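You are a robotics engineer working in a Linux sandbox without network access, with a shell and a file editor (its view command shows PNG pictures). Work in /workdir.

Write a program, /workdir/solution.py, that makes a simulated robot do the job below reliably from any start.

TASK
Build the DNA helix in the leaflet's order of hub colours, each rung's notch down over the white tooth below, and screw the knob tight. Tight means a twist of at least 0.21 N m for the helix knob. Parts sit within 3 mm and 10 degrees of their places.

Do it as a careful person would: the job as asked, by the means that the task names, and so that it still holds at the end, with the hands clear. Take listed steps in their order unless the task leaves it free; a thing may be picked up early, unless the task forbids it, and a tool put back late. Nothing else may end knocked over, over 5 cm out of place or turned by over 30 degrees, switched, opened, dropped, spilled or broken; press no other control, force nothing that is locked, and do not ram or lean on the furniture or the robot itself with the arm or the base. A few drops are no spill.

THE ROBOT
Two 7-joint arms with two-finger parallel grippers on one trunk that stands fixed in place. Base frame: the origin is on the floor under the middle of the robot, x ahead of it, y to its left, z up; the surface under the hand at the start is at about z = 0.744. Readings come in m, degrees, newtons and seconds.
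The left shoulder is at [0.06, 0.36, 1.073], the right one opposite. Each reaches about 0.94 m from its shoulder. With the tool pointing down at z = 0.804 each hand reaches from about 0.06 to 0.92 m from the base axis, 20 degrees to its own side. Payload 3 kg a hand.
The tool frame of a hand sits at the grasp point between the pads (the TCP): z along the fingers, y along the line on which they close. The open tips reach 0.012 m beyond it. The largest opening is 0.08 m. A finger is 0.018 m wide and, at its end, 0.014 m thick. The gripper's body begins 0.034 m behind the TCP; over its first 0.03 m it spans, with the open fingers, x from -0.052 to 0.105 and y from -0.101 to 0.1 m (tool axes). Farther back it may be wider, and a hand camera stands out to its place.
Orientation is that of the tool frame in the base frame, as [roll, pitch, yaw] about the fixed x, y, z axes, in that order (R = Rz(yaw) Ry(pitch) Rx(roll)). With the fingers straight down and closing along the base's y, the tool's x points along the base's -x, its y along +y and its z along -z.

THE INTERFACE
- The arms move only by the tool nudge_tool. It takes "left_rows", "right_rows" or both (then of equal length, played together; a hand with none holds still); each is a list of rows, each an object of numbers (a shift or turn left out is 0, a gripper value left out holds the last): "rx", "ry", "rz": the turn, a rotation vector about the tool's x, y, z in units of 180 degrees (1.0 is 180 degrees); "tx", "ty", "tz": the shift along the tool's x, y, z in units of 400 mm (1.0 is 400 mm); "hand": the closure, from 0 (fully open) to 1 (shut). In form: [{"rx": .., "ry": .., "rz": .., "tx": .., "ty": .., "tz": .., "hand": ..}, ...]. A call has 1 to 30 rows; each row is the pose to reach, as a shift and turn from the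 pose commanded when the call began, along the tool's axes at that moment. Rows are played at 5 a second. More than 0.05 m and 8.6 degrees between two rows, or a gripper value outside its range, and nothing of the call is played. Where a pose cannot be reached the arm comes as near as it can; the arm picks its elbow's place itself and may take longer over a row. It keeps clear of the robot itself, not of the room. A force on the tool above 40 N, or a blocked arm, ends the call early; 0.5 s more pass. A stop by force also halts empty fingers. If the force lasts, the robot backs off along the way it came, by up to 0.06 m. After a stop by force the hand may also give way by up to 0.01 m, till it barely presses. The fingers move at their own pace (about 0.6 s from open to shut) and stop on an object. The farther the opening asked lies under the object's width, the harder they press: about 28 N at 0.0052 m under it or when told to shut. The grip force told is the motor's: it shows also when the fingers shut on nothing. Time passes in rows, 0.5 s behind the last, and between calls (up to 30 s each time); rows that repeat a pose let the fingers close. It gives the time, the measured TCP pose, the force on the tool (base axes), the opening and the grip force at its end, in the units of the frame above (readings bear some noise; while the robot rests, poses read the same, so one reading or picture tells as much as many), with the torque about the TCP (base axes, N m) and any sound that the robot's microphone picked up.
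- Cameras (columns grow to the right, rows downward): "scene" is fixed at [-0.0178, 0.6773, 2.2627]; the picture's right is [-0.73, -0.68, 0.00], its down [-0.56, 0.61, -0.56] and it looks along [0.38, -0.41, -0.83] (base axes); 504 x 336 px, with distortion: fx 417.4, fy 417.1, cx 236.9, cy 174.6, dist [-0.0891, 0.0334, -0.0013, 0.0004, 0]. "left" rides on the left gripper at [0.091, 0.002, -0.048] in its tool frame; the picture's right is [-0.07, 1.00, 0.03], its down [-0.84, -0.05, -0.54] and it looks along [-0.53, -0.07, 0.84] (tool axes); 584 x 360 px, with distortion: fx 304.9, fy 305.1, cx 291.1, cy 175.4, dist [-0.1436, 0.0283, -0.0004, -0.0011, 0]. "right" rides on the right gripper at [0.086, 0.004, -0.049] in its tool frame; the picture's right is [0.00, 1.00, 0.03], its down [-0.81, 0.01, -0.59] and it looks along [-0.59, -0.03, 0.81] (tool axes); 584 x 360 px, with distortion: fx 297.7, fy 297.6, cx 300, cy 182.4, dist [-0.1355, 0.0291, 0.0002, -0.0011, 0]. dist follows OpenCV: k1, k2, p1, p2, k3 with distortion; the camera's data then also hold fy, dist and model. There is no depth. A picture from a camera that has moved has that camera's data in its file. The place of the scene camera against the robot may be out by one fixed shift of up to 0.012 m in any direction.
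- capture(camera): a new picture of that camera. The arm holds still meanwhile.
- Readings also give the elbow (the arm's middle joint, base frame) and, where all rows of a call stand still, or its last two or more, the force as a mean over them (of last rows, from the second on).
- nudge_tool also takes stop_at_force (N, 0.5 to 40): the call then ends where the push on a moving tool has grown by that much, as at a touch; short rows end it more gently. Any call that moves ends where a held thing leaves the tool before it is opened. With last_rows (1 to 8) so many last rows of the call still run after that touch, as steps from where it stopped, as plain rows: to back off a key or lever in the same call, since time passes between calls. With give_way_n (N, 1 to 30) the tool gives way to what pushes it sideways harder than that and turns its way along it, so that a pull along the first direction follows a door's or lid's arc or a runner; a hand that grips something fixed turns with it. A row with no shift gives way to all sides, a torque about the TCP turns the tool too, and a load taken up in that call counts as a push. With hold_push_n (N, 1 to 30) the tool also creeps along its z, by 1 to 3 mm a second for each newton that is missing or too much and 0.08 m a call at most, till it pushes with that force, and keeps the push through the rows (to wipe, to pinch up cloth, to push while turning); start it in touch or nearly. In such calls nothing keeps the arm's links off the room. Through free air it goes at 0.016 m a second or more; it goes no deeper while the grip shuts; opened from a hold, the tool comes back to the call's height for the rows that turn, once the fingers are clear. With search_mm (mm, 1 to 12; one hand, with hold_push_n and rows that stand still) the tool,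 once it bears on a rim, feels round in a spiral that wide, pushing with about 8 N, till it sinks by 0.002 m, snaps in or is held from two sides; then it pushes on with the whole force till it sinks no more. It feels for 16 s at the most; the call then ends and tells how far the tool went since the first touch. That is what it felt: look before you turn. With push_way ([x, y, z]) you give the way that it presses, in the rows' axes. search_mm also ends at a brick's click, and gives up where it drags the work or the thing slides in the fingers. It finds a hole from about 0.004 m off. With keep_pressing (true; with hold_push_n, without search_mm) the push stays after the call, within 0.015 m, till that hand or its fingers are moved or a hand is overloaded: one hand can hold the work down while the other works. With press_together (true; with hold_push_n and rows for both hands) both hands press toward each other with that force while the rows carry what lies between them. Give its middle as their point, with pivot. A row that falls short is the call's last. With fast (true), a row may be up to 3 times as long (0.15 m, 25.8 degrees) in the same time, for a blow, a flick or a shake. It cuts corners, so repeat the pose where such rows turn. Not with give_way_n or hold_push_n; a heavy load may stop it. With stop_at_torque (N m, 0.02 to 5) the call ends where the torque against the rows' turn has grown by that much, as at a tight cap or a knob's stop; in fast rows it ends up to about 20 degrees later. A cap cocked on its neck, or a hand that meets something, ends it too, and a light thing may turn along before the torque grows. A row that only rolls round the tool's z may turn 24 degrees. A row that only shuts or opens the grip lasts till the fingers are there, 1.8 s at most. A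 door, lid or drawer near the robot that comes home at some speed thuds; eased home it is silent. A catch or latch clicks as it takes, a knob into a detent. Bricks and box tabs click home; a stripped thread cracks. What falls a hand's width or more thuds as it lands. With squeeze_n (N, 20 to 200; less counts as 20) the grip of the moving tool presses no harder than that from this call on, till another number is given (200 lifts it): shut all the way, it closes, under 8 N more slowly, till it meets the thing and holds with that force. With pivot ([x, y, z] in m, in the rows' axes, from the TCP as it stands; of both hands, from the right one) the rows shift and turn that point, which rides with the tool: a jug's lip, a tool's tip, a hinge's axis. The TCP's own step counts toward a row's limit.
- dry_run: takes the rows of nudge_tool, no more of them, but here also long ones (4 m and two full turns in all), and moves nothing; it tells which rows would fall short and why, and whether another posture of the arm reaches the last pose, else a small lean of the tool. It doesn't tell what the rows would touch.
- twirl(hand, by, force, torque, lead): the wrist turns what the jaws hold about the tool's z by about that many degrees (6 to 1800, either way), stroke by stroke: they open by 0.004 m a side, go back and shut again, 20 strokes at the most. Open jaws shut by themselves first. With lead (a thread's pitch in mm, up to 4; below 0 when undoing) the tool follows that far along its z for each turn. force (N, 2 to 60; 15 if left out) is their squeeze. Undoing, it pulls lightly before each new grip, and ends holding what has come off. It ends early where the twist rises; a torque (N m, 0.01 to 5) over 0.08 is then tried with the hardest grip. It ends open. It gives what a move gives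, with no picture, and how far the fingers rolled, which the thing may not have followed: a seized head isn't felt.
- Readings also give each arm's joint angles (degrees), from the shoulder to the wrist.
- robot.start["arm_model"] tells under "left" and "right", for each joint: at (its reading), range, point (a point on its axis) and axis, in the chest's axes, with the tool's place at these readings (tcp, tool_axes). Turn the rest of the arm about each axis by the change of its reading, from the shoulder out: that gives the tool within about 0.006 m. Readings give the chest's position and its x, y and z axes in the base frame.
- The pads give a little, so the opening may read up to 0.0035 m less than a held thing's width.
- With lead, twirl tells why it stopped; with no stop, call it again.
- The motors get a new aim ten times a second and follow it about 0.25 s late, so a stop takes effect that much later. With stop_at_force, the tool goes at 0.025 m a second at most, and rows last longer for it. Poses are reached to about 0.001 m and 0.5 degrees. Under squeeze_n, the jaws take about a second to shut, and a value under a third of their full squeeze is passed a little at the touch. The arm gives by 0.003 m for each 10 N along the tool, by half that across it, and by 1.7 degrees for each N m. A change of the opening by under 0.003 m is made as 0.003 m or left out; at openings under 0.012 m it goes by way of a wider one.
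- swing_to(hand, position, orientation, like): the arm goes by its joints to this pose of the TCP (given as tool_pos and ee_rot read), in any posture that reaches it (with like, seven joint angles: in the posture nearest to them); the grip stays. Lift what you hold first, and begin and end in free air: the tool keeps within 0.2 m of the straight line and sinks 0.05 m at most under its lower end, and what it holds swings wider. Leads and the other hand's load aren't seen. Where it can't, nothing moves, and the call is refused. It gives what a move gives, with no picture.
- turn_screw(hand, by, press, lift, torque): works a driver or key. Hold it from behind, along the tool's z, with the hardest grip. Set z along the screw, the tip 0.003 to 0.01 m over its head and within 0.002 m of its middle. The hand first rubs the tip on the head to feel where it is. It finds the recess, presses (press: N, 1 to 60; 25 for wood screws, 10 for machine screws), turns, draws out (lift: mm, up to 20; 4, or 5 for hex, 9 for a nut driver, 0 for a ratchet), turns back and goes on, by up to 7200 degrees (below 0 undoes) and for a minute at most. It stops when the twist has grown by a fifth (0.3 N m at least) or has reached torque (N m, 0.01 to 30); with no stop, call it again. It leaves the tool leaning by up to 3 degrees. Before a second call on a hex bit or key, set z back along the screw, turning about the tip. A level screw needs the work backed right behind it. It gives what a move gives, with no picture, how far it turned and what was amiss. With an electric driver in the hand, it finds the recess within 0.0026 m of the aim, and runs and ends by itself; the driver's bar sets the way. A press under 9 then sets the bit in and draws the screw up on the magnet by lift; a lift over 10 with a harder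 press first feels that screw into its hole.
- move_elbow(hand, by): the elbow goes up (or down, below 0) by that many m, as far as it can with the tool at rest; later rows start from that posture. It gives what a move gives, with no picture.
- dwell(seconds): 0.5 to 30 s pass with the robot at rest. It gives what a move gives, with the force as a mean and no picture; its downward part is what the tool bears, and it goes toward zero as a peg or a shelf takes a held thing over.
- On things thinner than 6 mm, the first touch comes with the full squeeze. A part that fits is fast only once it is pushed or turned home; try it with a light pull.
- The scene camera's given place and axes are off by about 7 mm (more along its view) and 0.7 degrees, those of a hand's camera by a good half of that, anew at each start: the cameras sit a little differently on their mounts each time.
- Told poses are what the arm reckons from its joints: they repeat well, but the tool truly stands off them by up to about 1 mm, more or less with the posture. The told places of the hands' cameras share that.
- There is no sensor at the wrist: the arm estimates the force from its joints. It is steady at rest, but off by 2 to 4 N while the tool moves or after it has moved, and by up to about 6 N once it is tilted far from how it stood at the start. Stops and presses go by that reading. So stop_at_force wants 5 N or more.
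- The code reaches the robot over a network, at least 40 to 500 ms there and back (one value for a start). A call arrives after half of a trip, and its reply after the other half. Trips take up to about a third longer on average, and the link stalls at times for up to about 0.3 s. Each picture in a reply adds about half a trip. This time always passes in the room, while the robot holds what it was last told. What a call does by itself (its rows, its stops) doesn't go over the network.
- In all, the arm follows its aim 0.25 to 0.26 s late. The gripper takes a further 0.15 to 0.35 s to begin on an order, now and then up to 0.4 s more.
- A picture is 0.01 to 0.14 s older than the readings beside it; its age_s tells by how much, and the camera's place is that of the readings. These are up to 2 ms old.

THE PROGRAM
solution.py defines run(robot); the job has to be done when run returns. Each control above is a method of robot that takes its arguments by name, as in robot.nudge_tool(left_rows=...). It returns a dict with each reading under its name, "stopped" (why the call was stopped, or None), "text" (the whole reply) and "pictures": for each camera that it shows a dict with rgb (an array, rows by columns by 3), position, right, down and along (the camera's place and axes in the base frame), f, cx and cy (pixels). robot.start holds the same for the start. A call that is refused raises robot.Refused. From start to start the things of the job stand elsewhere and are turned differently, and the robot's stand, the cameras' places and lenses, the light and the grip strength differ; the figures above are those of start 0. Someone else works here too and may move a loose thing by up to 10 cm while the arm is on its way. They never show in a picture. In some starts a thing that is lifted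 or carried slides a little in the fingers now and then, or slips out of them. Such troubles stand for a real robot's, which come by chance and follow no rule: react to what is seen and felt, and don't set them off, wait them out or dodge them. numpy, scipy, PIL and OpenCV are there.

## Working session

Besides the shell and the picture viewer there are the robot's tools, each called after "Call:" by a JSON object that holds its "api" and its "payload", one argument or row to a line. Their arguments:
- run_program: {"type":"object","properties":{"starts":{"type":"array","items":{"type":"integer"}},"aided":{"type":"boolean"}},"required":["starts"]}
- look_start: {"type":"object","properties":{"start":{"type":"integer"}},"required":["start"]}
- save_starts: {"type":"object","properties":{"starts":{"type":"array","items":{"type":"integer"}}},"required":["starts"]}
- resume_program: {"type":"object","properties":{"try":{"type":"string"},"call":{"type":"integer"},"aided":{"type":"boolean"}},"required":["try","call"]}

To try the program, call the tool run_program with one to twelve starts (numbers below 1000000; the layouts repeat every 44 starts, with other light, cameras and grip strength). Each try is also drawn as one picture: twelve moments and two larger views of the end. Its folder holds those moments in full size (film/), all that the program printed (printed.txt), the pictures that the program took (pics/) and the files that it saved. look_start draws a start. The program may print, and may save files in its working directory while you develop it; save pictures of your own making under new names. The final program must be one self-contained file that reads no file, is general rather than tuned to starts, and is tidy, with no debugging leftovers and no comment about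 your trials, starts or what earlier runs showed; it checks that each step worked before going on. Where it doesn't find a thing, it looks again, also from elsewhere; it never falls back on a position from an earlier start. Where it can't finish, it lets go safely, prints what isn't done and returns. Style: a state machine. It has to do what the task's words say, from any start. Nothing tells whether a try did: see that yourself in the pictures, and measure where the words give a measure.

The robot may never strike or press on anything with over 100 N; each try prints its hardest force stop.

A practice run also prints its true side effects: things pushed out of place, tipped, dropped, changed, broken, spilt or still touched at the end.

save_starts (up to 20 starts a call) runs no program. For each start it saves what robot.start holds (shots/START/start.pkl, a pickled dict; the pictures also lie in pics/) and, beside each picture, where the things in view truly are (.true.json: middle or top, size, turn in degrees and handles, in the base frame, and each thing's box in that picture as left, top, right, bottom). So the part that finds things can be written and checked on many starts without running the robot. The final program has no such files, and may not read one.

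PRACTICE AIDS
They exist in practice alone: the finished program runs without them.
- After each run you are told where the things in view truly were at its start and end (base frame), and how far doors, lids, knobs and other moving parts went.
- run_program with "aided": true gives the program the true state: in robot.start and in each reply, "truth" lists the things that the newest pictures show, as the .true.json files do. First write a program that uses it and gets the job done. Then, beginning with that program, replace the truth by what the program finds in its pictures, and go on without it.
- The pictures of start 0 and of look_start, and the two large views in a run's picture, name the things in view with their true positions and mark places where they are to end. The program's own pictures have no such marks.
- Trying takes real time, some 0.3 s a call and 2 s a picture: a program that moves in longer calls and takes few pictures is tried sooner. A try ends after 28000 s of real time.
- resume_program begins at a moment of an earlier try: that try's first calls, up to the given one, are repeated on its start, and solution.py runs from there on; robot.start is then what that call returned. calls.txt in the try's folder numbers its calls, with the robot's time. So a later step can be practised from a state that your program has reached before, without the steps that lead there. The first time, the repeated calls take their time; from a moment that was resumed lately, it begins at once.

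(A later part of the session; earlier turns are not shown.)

View /workdir/tmp/w2.png

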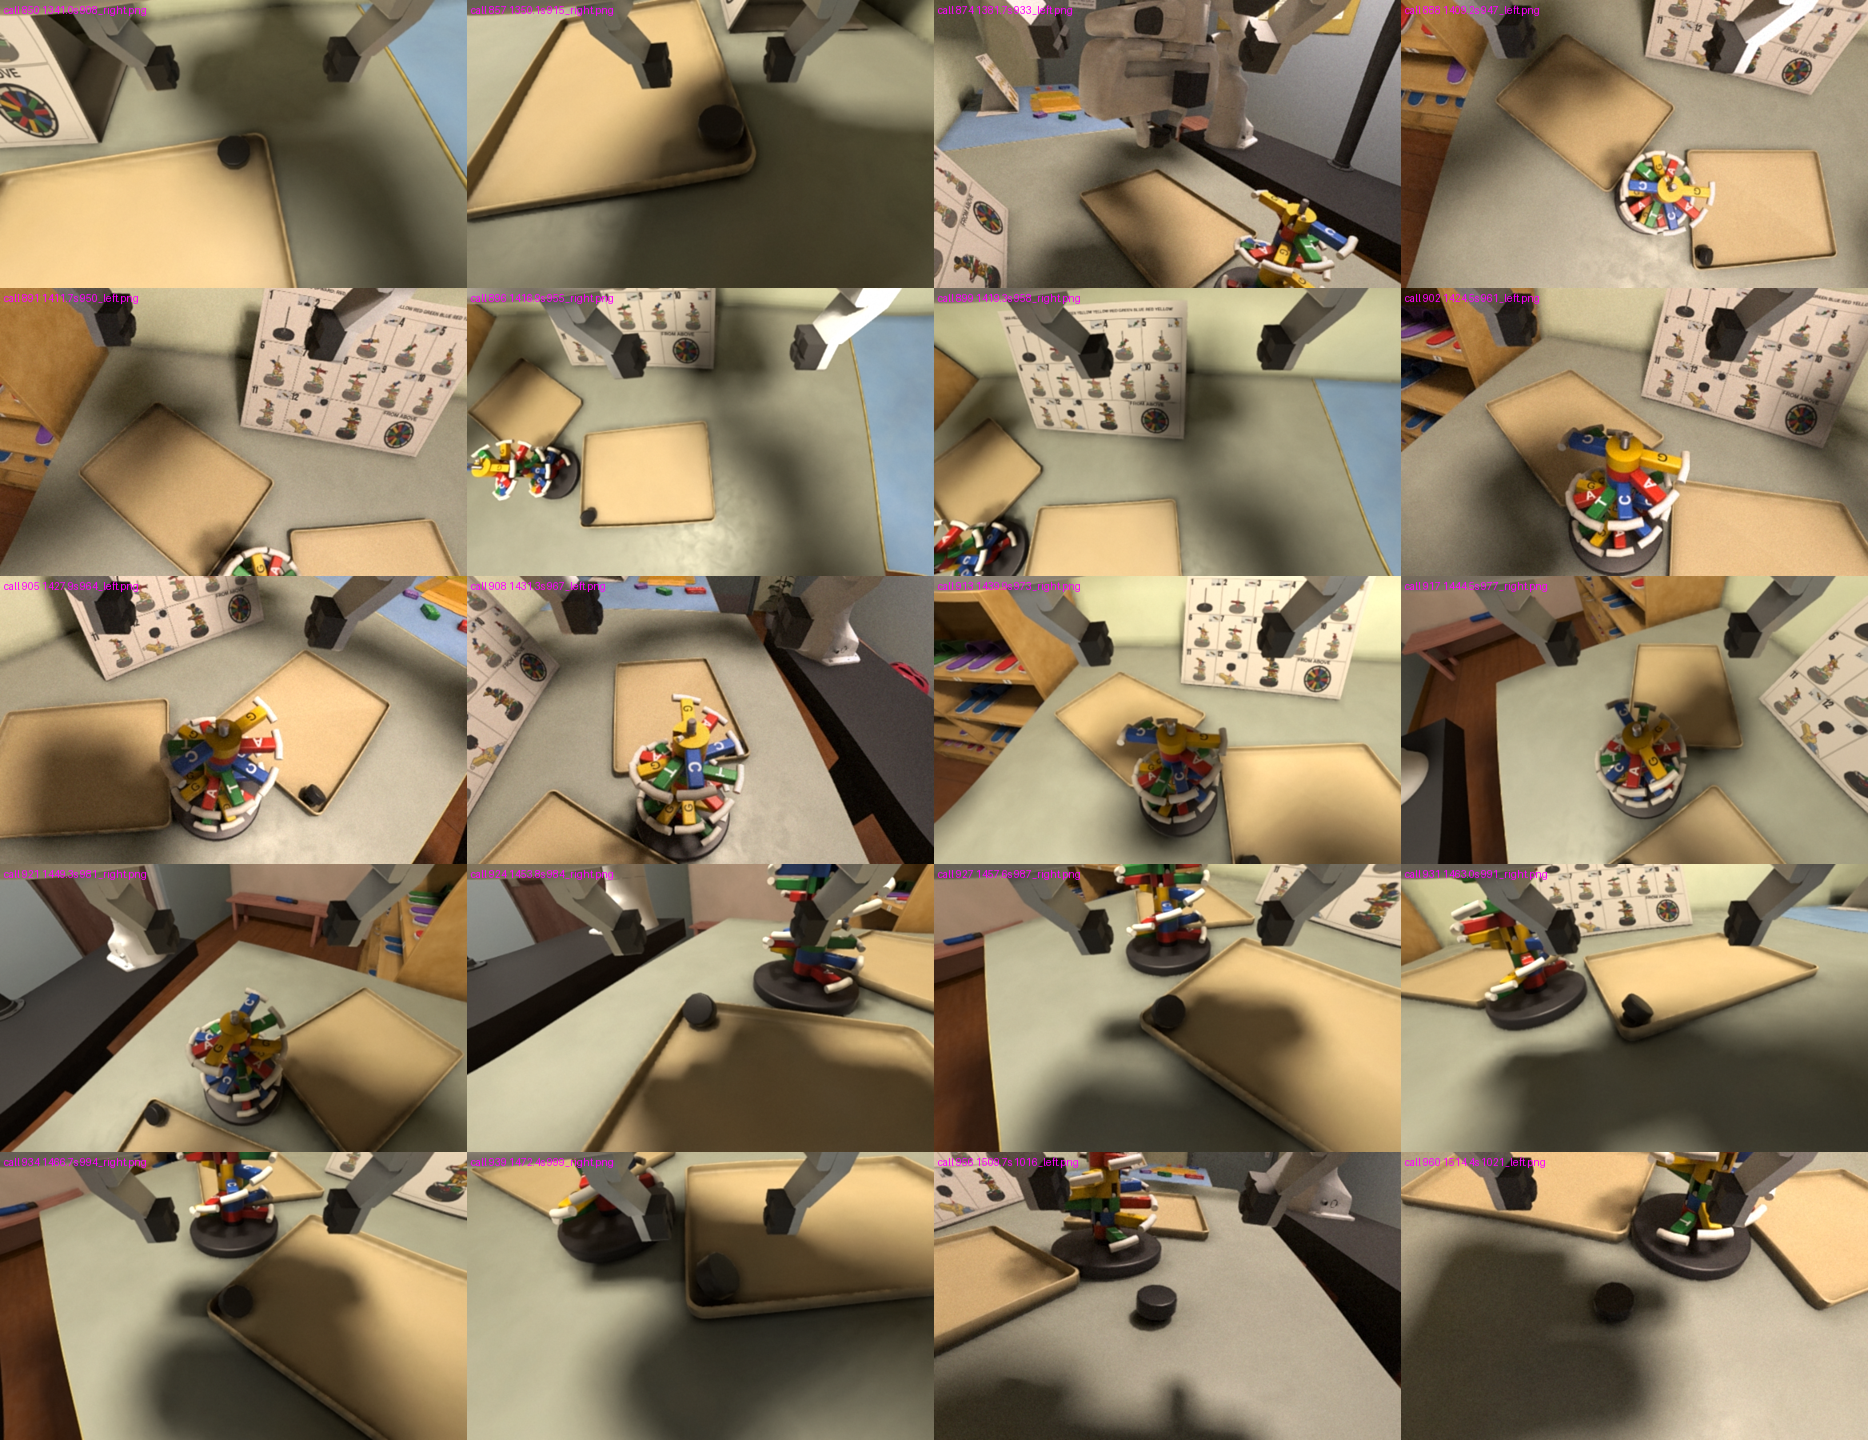

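```bash
cd /workdir; diff -r src tmp/src_v11 && echo same; sed -n 1,560p src/p4_job.py
```

```text
same


# ---------------------------------------------------------------------------- moving about
ABOVE = 0.05
MARGINS = (0.0013, 0.0003, -0.001)


class Crew:
    """The two arms in the room: routes, viewpoints, picking up and putting down."""

    def __init__(self, robot):
        readings = dict(robot.start)
        self.arms = [Arm(robot, readings, side) for side in ("left", "right")]
        self.room = Room()
        self.missed_at, self.lost_at = [], None

    def other(self, arm):
        return self.arms[arm is self.arms[0]]

    def nearest_first(self, p):
        return sorted(self.arms, key=lambda arm: gap(arm.shoulder, p))

    def forward(self):
        """The bearing from the table's front edge to its back."""
        return bearing(self.room.sheet.R[:, 0]) if self.room.sheet else 0.0

    def bare_spots(self):
        """Places on the table in front of the leaflet, the best first: roomy, near the stand,
        within both arms' easy reach, and well off the table's edge."""
        stand = self.room.stand.p
        sheet = self.room.sheet or placed(stand + (0.32, 0.0, HEADER_HEIGHT))
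        spots = sheet(level_grid(np.array([-0.45, 0.0, -HEADER_HEIGHT]), 0.16, 0.28, 0.04))
        spots = [spot for spot in map(self.room.ground, spots.reshape(-1, 3))
                 if spot[2] == self.room.table]
        obstacles = self.room.obstacles()

        def merit(spot):
            room = obstacles.distance(np.array([spot, spot + UP * 0.01])).min()
            nearest, farthest = sorted(gap(spot, arm.shoulder) for arm in self.arms)
            edgewards = max(-sheet.inverse()(spot)[0] - 0.53, 0.0)
            return (4 * min(room, 0.1) - gap(spot, stand) - 6 * edgewards
                    - 3 * max(farthest - 0.68, 0.0) - max(0.5 - nearest, 0.0))

        return sorted(spots, key=merit, reverse=True)

    def route(self, arm, goal):
        """The cheapest free way to the goal by way of a few raised poses; None if there is none.
        With a load, height costs more. The wrist may pass straight only on an upright stretch,
        and from an end that has no room to spare the way has to lead outwards."""
        obstacles, start, load = self.room.obstacles(), arm.aim, arm.load()
        ends = min(obstacles.clearance(arm, pose, arm.opening, load) for pose in (start, goal))
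        wanted = min(0.015, ends - 0.001)
        apart = min(0.04, arm.apart(start, self.other(arm)) - 0.002)
        spare = min(0.0, arm.spare_reach(start)) - 0.004
        front = self.room.stand.p - heading(self.forward()) * 0.22 if self.room.stand else goal.p
        vias = [start, goal, Pose(front, (start.yaw + goal.yaw) / 2, (start.tilt + goal.tilt) / 2)]
        for end in (start, goal):
            vias += [end.shifted(unit(arm.shoulder - end.p) * 0.12), replace(end, tilt=0.0)]
        nodes = [goal] + [via.at_height(self.room.table + height) for via in vias
                          for height in (0.07, 0.14, 0.25, 0.33)]

        def passable(pose):
            aside = min(gap(pose.p, start.p), gap(pose.p, goal.p))
            needed = max(wanted, min(wanted + 0.2 * aside, 0.002))
            return (arm.reaches(pose, spare, -np.inf if aside < 1e-6 else EASY_BEND - 2.0)
                    and arm.apart(pose, self.other(arm)) >= apart
                    and obstacles.clearance(arm, pose, arm.opening, load) >= needed)

        queue, done, serial = [(0.0, 0, 0.0, [start])], set(), count(1)
        while queue:
            _, _, cost, path = heappop(queue)
            here = path[-1]
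            if here in done:
                continue
            if len(path) > 1 and not all(map(passable, path[-2].towards(here, 0.015, 7))):
                continue
            if here is goal:
                return path[1:]
            done.add(here)
            for node in nodes:
                height = (here.p[2] + node.p[2]) / 2 - self.room.table
                toll = 1 + 10 * height * arm.holds()
                more = cost + 0.02 + np.linalg.norm(node.p - here.p) * toll
                heappush(queue, (more + np.linalg.norm(goal.p - node.p), next(serial), more,
                                 path + [node]))
        return None

    def follow_route(self, arm, goal, within):
        other = self.other(arm)
        path = self.route(arm, goal)
        if path is None and other.held is None and other.miss(self.parking(other)) > 0.02:
            back = self.route(other, self.parking(other))
            if back:
                other.move(*back, within=0.01)
                path = self.route(arm, goal)
        if path is None:
            raise Trouble(f"no free way for the {arm.side} hand")
        arm.move(*path, step=0.04 if arm.held is None else 0.025, within=within)

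    def travel(self, arm, goal, within=0.004):
        other = self.other(arm)
        if other.held is None and arm.held is None and arm.apart(goal, other) < 0.08:
            self.park(other)
        try:
            self.follow_route(arm, goal, within)
        except Stuck:
            self.untangle(arm)
            self.follow_route(arm, goal, within)
        arm.raise_elbow()

    def parking(self, arm):
        return Pose(np.array([0.38, 0.45 * arm.sign, self.room.table + 0.33]), 0.0)

    def park(self, arm):
        if arm.miss(self.parking(arm)) > 0.02:
            self.travel(arm, self.parking(arm), within=0.01)
        if arm.wound_up():
            self.untangle(arm)

    def untangle(self, arm):
        """Lifts the stiff arm from the shoulder till it is over everything, and swings it home."""
        parking, out = self.parking(arm), arm.aim.p - arm.shoulder
        lift = max(parking.p[2] - arm.aim.p[2], 0.0)
        swing = Rotation.from_rotvec(unit(np.cross(out, UP)) * 1.5 * lift / np.linalg.norm(out))
        high = Frame(swing.as_matrix() @ arm.aim.frame.R, arm.aim.p + UP * lift)
        self.follow_route(arm, Pose.of(high, arm.aim.yaw), within=0.06)
        arm.swing(parking)

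    def vantages(self, arm, target, stances):
        """Yields those of the stances (distance, yaw, tilt) that the arm can take, as poses
        from which nothing stands before the target."""
        obstacles = self.room.obstacles()
        for distance, yaw, tilt in stances:
            pose = arm.facing(target, distance, yaw, tilt)
            eye = pose.frame(arm.mount.p)
            sight = np.linspace(eye, target + unit(eye - target) * 0.09, 25)
            if (arm.reaches(pose, 0.01) and abs(eye[1] - self.room.stand.p[1]) < 0.52
                    and obstacles.clearance(arm, pose, OPEN) > 0.02
                    and obstacles.distance(sight).min() > 0.004):
                yield pose

    def look(self, arm, target, distances, turn=0.0, tilts=(0.0, 12.0, 25.0)):
        """Takes the camera to a good place, looking about this far round from straight out
        of the shoulder, and returns its shot; None if there is no such place."""
        yaw = bearing(target - arm.shoulder) + turn
        stances = [(distance, yaw + more, tilt) for more in (0, -20, 20) for distance in distances
                   for tilt in tilts]
        pose = next(self.vantages(arm, target, stances), None)
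        if pose is None:
            return None
        self.travel(arm, pose)
        self.open_hand(arm)
        return arm.snap()

    def open_hand(self, arm):
        if arm.opening != OPEN:
            arm.spread(OPEN)

    def can_grip(self, arm, grip, thing, obstacles, margin=MARGINS[0]):
        """Whether the hand can come straight down to this grip, and go up again. A pose that
        has failed is not tried twice."""
        pose = arm.unwound(grip.on(thing))
        tips = pose.p[2] - np.abs(pose.frame.R[2]) @ (0.009, 0.0, 0.012)
        other = self.other(arm)
        return (tips > self.room.table and arm.reaches(pose, 0.002)
                and all(pose.frame.offset(failed.frame) > 0.005 for failed in arm.failed_poses)
                and all(obstacles.clearance(arm, pose.shifted(UP * rise), grip.opening) > margin
                        for rise in (0.0, 0.012, 0.025, ABOVE))
                and arm.apart(pose, other, self.parking(other)) > 0.07)

    def missed_before(self, place):
        """Whether a last look has missed a thing here that was then found here after all."""
        return any(np.linalg.norm(place - missed) < 0.003 for missed in self.missed_at)

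    def still_there(self, arm, thing):
        """A last look before the grip. It cannot judge a rung that lies askew."""
        if thing.roll or self.missed_before(thing.p):
            return True
        fit = fit_thing([arm.view()], parts_of(thing), placed(thing.p, thing.yaw),
                        flat_spread(0.003, 3.0))
        if fit.seen > 40 and (fit.support < 0.25 or gap(fit.frame.p, thing.p) > 0.005):
            self.missed_at.append(thing.p)
            return False
        return True

    def pick_up(self, arm, grip, thing):
        """Grips the thing, draws it from under the stack if need be, and lifts it. False if it
        is no longer where it was seen. The pose counts as failed until the fingers hold."""
        pose = arm.unwound(grip.on(thing))
        arm.failed_poses.append(pose)
        arm.spread(grip.opening)
        self.travel(arm, pose.shifted(UP * ABOVE), within=0.001)
        if not self.still_there(arm, thing):
            arm.failed_poses.pop()
            return False
        arm.move(pose.shifted(UP * 0.026), within=0.001)
        if arm.feel_to(pose) or arm.aim.p[2] - pose.p[2] < 0.0025:
            arm.spread(0.0)
            arm.held, arm.grip = thing, grip
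        if not arm.holds():
            self.let_go(arm, grip.opening)
            return False
        arm.failed_poses.pop()
        self.room.remove(thing)
        outwards = heading(bearing(thing.p - self.room.stand.p)) * self.room.overhang(thing)
        if outwards.any():
            arm.feel_to(arm.aim.shifted(outwards + UP * 0.005))
        arm.move(arm.aim.shifted(UP * ABOVE), step=0.012)
        self.check_hold(arm)
        return True

    def check_hold(self, arm):
        if not arm.holds():
            raise Trouble(f"the {arm.side} hand lost its load")

    def let_go(self, arm, opening):
        arm.spread(opening)
        arm.held = arm.grip = None
        arm.move(arm.aim.shifted(UP * ABOVE), step=0.012)

    def can_lay(self, arm, grip, thing, obstacles):
        return (obstacles.around(thing).min() > 0.028
                and arm.reaches(arm.unwound(grip.on(thing)), 0.015)
                and self.can_grip(arm, grip, thing, obstacles))

    def put_down(self, arm, target):
        """Lays the held thing down as the target says."""
        pose = arm.unwound(arm.grip.on(target))
        self.travel(arm, pose.shifted(UP * ABOVE))
        self.check_hold(arm)
        arm.move(pose.shifted(UP * 0.015), step=0.012)
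        arm.feel_to(pose, step=0.0015, force=6.0)
        self.let_go(arm, arm.grip.opening)
        self.room.add(target)

    def layings(self, arm, grip, thing, obstacles, spots=None):
        """Yields ways for the thing to lie on the bare table that suit this grip, best first."""
        for spot, turn in product(self.bare_spots()[:spots], sorted(range(-125, 126, 25), key=abs)):
            yaw = bearing(spot - arm.shoulder) + turn - grip.local.yaw
            target = replace(thing, p=spot, yaw=yaw)
            if self.can_lay(arm, grip, target, obstacles):
                yield target

    def slide_clear(self, thing):
        """Draws a thing that no grip gets at a little way towards free room and the nearer arm,
        under a light press of the shut fingers."""
        arm, obstacles = self.nearest_first(thing.p)[0], self.room.obstacles(without=thing)

        def at(shift):
            return replace(thing, p=thing.p + shift)

        def merit(shift):
            room = np.minimum(obstacles.around(at(shift)), 0.025)
            return room.min() + room.mean() - 0.4 * max(gap(at(shift).p, arm.shoulder), 0.78)

        tightest = min(obstacles.around(thing).min(), cloud_of(thing)[0, 3]) - 0.0005
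        shifts = [shift for shift in np.vstack([heading(YAWS[::4]) * way for way in (0.012, 0.03)])
                  if all(obstacles.around(at(shift * share)).min() > tightest
                         for share in (0.25, 0.5, 0.75, 1.0))]
        for shift, touch in product(sorted(shifts, key=merit, reverse=True)[:8], touches(thing)):
            if all(self.can_grip(arm, touch, way, obstacles) for way in (thing, at(shift))):
                pose = arm.unwound(touch.on(thing))
                arm.spread(0.0)
                self.travel(arm, pose.shifted(UP * ABOVE))
                arm.move(pose.shifted(UP * 0.012), step=0.012)
                arm.feel_to(pose, step=0.0015, force=6.0)
                arm.play([arm.aim] * 5 + arm.aim.towards(arm.aim.shifted(shift), 0.002, 1.0),
                         hold_push_n=6.0, push_way=(-UP @ pose.frame.R).tolist())
                arm.resume()
                arm.move(arm.aim.shifted(UP * ABOVE), step=0.012)
                return

    def rise(self, arm):
        """Takes the hand straight up till it and its load are clear of everything. A load that
        has caught on something is let down again and left there."""
        obstacles, start = self.room.obstacles(), arm.aim
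        for rise in np.arange(0.0, 0.3, 0.01):
            pose = start.shifted(UP * rise)
            if obstacles.clearance(arm, pose, arm.opening, arm.load()) > 0.012:
                break
        free = arm.feel_to(pose, step=0.005) and arm.reading("wrist_force")[2] > -9.0
        if arm.held and not free:
            arm.feel_to(start)
            self.let_go(arm, arm.grip.opening)

    def empty_hands(self):
        """Gets both hands clear, and lays what they hold on the table."""
        for arm in self.arms:
            arm.resume()
            if arm.held and not arm.holds():
                arm.spread(arm.grip.opening)
                arm.held = arm.grip = None
                self.lost_at = arm.aim.p
            self.rise(arm)
        for arm in self.arms:
            if arm.held:
                self.park(self.other(arm))
                target = next(self.layings(arm, arm.grip, arm.held, self.room.obstacles()), None)
                if target is None:
                    raise Trouble("there is no free place on the table")
                self.put_down(arm, target)


# ---------------------------------------------------------------------------- the job
HOVER = 0.008
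PROUD, ASKEW, SLACK = 0.0017, 3.5, 3.0
TRUST = 0.7
AIMS = (-0.0003, 0.0007, -0.0012)
TIGHT, SURELY_TIGHT = 0.21, 0.3
OVER_TOOTH, NEARLY_DOWN = 0.0035, 0.0022
PATIENCE = 120
SEARCH = sorted(product(range(-4, 5), range(-2, 3)), key=lambda xy: xy[0] ** 2 + 3 * xy[1] ** 2)
CALIBRATION_STANCES = ((0.28, -70, -20.0), (0.28, -35, 15.0), (0.2, 0, -25.0), (0.26, 0, 22.0),
                       (0.2, 10, 0.0), (0.24, 45, -15.0), (0.2, 85, 5.0), (0.24, 120, -10.0))
Plan = namedtuple("Plan", "cost arm grip thing target")


class State(Enum):
    SURVEY = auto()
    CALIBRATE = auto()
    READ = auto()
    MEASURE_STAND = auto()
    FETCH = auto()
    DRAW_NEAR = auto()
    ALIGN = auto()
    THREAD = auto()
    CHECK_RUNG = auto()
    CLEAR_TIP = auto()
    RESEAT = auto()
    RUN_DOWN = auto()
    TIGHTEN = auto()
    CHECK_KNOB = auto()
    RECOVER = auto()
    GIVE_UP = auto()
    DONE = auto()


class Job(Crew):
    """One method for each state; each returns the next state."""

    def __init__(self, robot):
        super().__init__(robot)
        self.calibrated = self.stand_measured = self.stand_yaw_known = False
        self.led_home = self.wary = False
        self.order = self.placer = self.goal = self.entry = self.misfit = self.came_from = None
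        self.survey_shots, self.looked_in_vain, self.twists = [], [], []
        self.knob_gap = 0.0
        self.false_starts, self.patience = 0, PATIENCE

    def run(self, state=State.SURVEY):
        """Each step uses up patience, a trouble more of it; each part that is set renews it."""
        while state is not State.DONE:
            self.patience -= 1
            try:
                following = getattr(self, state.name.lower())()
            except (Trouble, ValueError, cv2.error) as trouble:
                print(f"{state.name}: {trouble}")
                self.patience -= 4
                following = State.DONE if state is State.GIVE_UP else State.RECOVER
            self.came_from, state = state, following
            if self.patience <= 0 and state is not State.DONE:
                state = State.GIVE_UP

    # ---- looking round
    def survey(self):
        room, self.survey_shots = self.room, []
        for x, spread, yaw in ((0.6, 0.235, 0.0), (0.52, 0.15, 25.0), (0.66, 0.2, -20.0)):
            for arm in self.arms:
                for step, tilt in ((-0.04, -18.0), (0.04, -3.0)):
                    place = np.array([x + step, arm.sign * spread - 0.065, room.table + 0.375])
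                    self.travel(arm, Pose(place, yaw * arm.sign, tilt))
                    self.open_hand(arm)
                    self.survey_shots.append((arm, arm.snap()))
            if self.take_stock(self.survey_shots):
                break
        if room.stand is None or not room.rungs + room.stack:
            raise Trouble("the kit is not to be seen")
        if not self.calibrated:
            return State.CALIBRATE
        if self.order is None:
            return State.READ
        if not self.stand_measured:
            return State.MEASURE_STAND
        return self.go_on()

    def go_on(self):
        """A part that is not on the table may be on the rod."""
        room = self.room
        if len(room.rungs) + len(room.stack) < RUNG_COUNT:
            return State.CHECK_RUNG
        if len(room.stack) == RUNG_COUNT and not room.knob:
            return State.CHECK_KNOB
        room.rod_taken = False
        return State.FETCH

    def take_stock(self, shots):
        """Finds all things in these shots, and tells whether nothing is missing."""
        room, patch = self.room, self.room.patch()
        for arm in self.arms:
            arm.cast *= colour_cast([arm.develop(shot) for taker, shot in shots if taker is arm],
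                                    level_grid(patch[0], 0.25, 0.4, 0.005))
        stands = find_stands([arm.develop(shot) for arm, shot in shots], patch[0], 0.25, 0.42,
                             room.stack_parts())
        if not stands:
            return False
        if room.stand is None or gap(stands[0], room.stand.p) > 0.005:
            room.stand = Thing(stands[0], room.stand.yaw if room.stand else 0.0)
            self.stand_measured = False
        views = [arm.develop(shot, room.screens()) for arm, shot in shots]
        room.trays = find_trays(views, *patch)
        room.rungs = []
        for rung in self.rungs_in(views, 0.5):
            if room.is_free(rung.p, 0.028):
                room.rungs.append(rung)
        if self.order:
            self.add_fallen_rungs(views)
        knobs = [] if room.rod_taken and len(room.stack) == RUNG_COUNT else self.knobs_in(views)
        room.knob = Thing(min(knobs, key=self.vain_looks)) if knobs else None
        if not self.calibrated:
            return len(room.rungs) >= RUNG_COUNT - 2 and len(room.trays) == 2
        knob = room.knob is not None and not self.vain_looks(room.knob.p)
        parts = len(room.rungs) + len(room.stack) + knob + room.rod_taken
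        return parts == RUNG_COUNT + 1 and len(room.trays) == 2

    def rungs_in(self, views, support):
        """The sightings of rungs in these views, the closest first."""
        sightings = [(np.linalg.norm(rung.p - view.frame.p), rung) for view in views
                     for rung in find_rungs(view, *self.room.patch(), self.room.ground, support)]
        return [rung for _, rung in sorted(sightings, key=lambda sighting: sighting[0])]

    def add_fallen_rungs(self, views):
        """A rung that is still missing may lie askew or on another one, and so fit badly."""
        room = self.room
        missing = Counter(self.order[len(room.stack) + room.rod_taken:])
        missing.subtract(rung.colour for rung in room.rungs)
        for support in (0.45, 0.3, 0.15):
            for rung in self.rungs_in(views, support) if +missing else []:
                if (missing[rung.colour] > 0 and room.near_kit(rung.p)
                        and not self.vain_looks(rung.p) and not any(map(rung.is_like, room.rungs))):
                    room.rungs.append(rung)
                    missing[rung.colour] -= 1

    def knobs_in(self, views):
        """The places near the kit where something like the knob shows, the likeliest first."""
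        room = self.room
        middle, *halves = room.patch()
        places = find_knobs(views, middle + UP * TRAY_FLOOR / 2, *halves, 0.4)
        return [room.ground(p) for p in places if room.is_free(p, 0.025) and room.near_kit(p)]

    def vain_looks(self, place):
        """How often a close look has found nothing there."""
        return sum(gap(place, spot) < 0.02 for spot in self.looked_in_vain)

    def calibrate(self):
        """Feels the table's height, and finds how the cameras sit from views of the rungs."""
        room, shots = self.room, list(self.survey_shots)
        table = self.feel_table(self.nearest_first(room.stand.p)[0])
        for thing in [room.stand, *room.trays, *room.rungs]:
            thing.p[2] += table - room.table
        room.table = table
        for arm in self.arms:
            nearest = sorted(room.rungs, key=lambda rung: gap(rung.p, arm.shoulder))[:3]
            middle = np.mean([rung.p for rung in nearest], axis=0)
            shots += [(arm, self.look(arm, middle, (distance, distance + 0.05, distance + 0.1),
                                      turn * arm.sign, (tilt, tilt / 2)))
                      for distance, turn, tilt in CALIBRATION_STANCES]
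        for _ in range(2):
            fixes = fit_mounts([
                (self.arms.index(arm), arm.develop(shot), rung) for arm, shot in shots if shot
                for rung in find_rungs(arm.develop(shot), *room.patch(), room.ground)])
            if fixes is None:
                raise Trouble("the cameras' views do not agree")
            for arm, fix in zip(self.arms, fixes):
                arm.fix = arm.fix @ fix
        self.calibrated = True
        return State.SURVEY

    def feel_table(self, arm):
        spot = self.bare_spots()[0]
        pose = arm.unwound(Pose(spot + UP * 0.012, bearing(spot - arm.shoulder)))
        arm.spread(0.02)
        self.travel(arm, pose.shifted(UP * 0.04))
        for step in (0.002, 0.0006):
            if arm.feel_to(pose.shifted(-UP * 0.025), step, force=6.0):
                raise Trouble("the table is not to be felt")
            height = arm.tool().p[2] - 0.012
            arm.move(arm.aim.shifted(UP * 0.005))
        arm.move(pose.shifted(UP * 0.06))
        return height

    def read(self):
        room = self.room
        counts = Counter(rung.colour for rung in room.rungs)
        if counts.total() != RUNG_COUNT:
            raise Trouble(f"{counts.total()} rungs are to be seen")
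        target = room.stand.p + (0.3, 0.0, HEADER_HEIGHT)
        votes = Counter()
        for attempt, arm in enumerate(np.repeat(self.nearest_first(target), 5)):
            turn = (0, 8, -8, 16, -16)[attempt % 5] - bearing(target - arm.shoulder)
            nearest = 0.3 + 0.02 * (attempt % 3) if attempt else 0.42
            shot = self.look(arm, target, np.arange(nearest, 0.62, 0.025), turn + self.forward(),
                             (32.0, 26.0, 38.0))
            header = shot and find_header(arm.develop(shot), room.stand.p)
            if not header:
                continue
            target[1] = header.p[1] - 0.05
            reading = read_header(arm.develop(shot), header, counts)
            if reading:
                order, room.sheet = reading
                target = room.sheet((0.0, -0.05, 0.0))
                votes[order] += 1
                if 2 * votes[order] - votes.total() >= 2:
                    self.order = order
                    print("The leaflet's order:", ", ".join(order))
                    return State.SURVEY
        raise Trouble("the leaflet is not to be read")

    def measure_stand(self):
        """Finds the rod's place and the way that the topmost tooth points."""
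        room, level = self.room, len(self.room.stack)
        views = self.views_of(room.seat(level))
        base = fit_outline(views, BASE_PARTS + room.stack_parts(), room.stand.frame,
                           flat_spread(0.004, 0.0), reaches=LONG_REACHES)
        fit = fit_outline(views, BASE_PARTS + ROD_PARTS, base.frame, flat_spread(0.001, 0.0))
        if fit.support < 0.3:
            raise Trouble("the stand is not where it was")
        room.stand.p = fit.frame.p
        if level == RUNG_COUNT or self.stand_yaw_known and self.go_on() is State.CHECK_RUNG:
            yaw = room.stand.yaw
        elif level == 0:
            yaw = find_tooth(views, room.stand.p)
        else:
            top = find_threaded(views, self.place_of(level - 1), room.stand.p)
            yaw = top and top.yaw - TWIST * (level - 1)
        if yaw is None:
            raise Trouble("the topmost tooth is not to be seen")
        room.stand.yaw = yaw
        self.stand_measured = self.stand_yaw_known = True
        return self.go_on()

    def close_views(self, place, turns, tilts):
        """Yields the nearer hand's views of the place from these sides."""
        arm = self.nearest_first(place)[0]
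        for turn in turns:
            shot = self.look(arm, place, (0.2, 0.24, 0.28, 0.33), turn * arm.sign, tilts)
            if shot:
                yield arm.develop(shot, self.room.screens())

    def look_down(self, place):
        """A steep, close view, which brings the rungs and trays there up to date."""
        room = self.room
        view = next(self.close_views(place, (0.0, 60.0, -60.0), (-8.0, 5.0, 18.0)), None)
        if view is None:
            raise Trouble(f"no camera gets a view of {place.round(3)}")
        for tray in room.trays:
            fit = fit_outline([view], TRAY_PARTS, tray.frame, flat_spread(0.003, 1.0))
            if fit.seen > 60 and fit.support > 0.35:
                tray.p, tray.yaw = fit.frame.p, upright(fit.frame).yaw
        seen = find_rungs(view, place, 0.13, 0.13, room.ground)
        room.rungs = seen + [old for old in room.rungs if not any(map(old.is_like, seen))]
```

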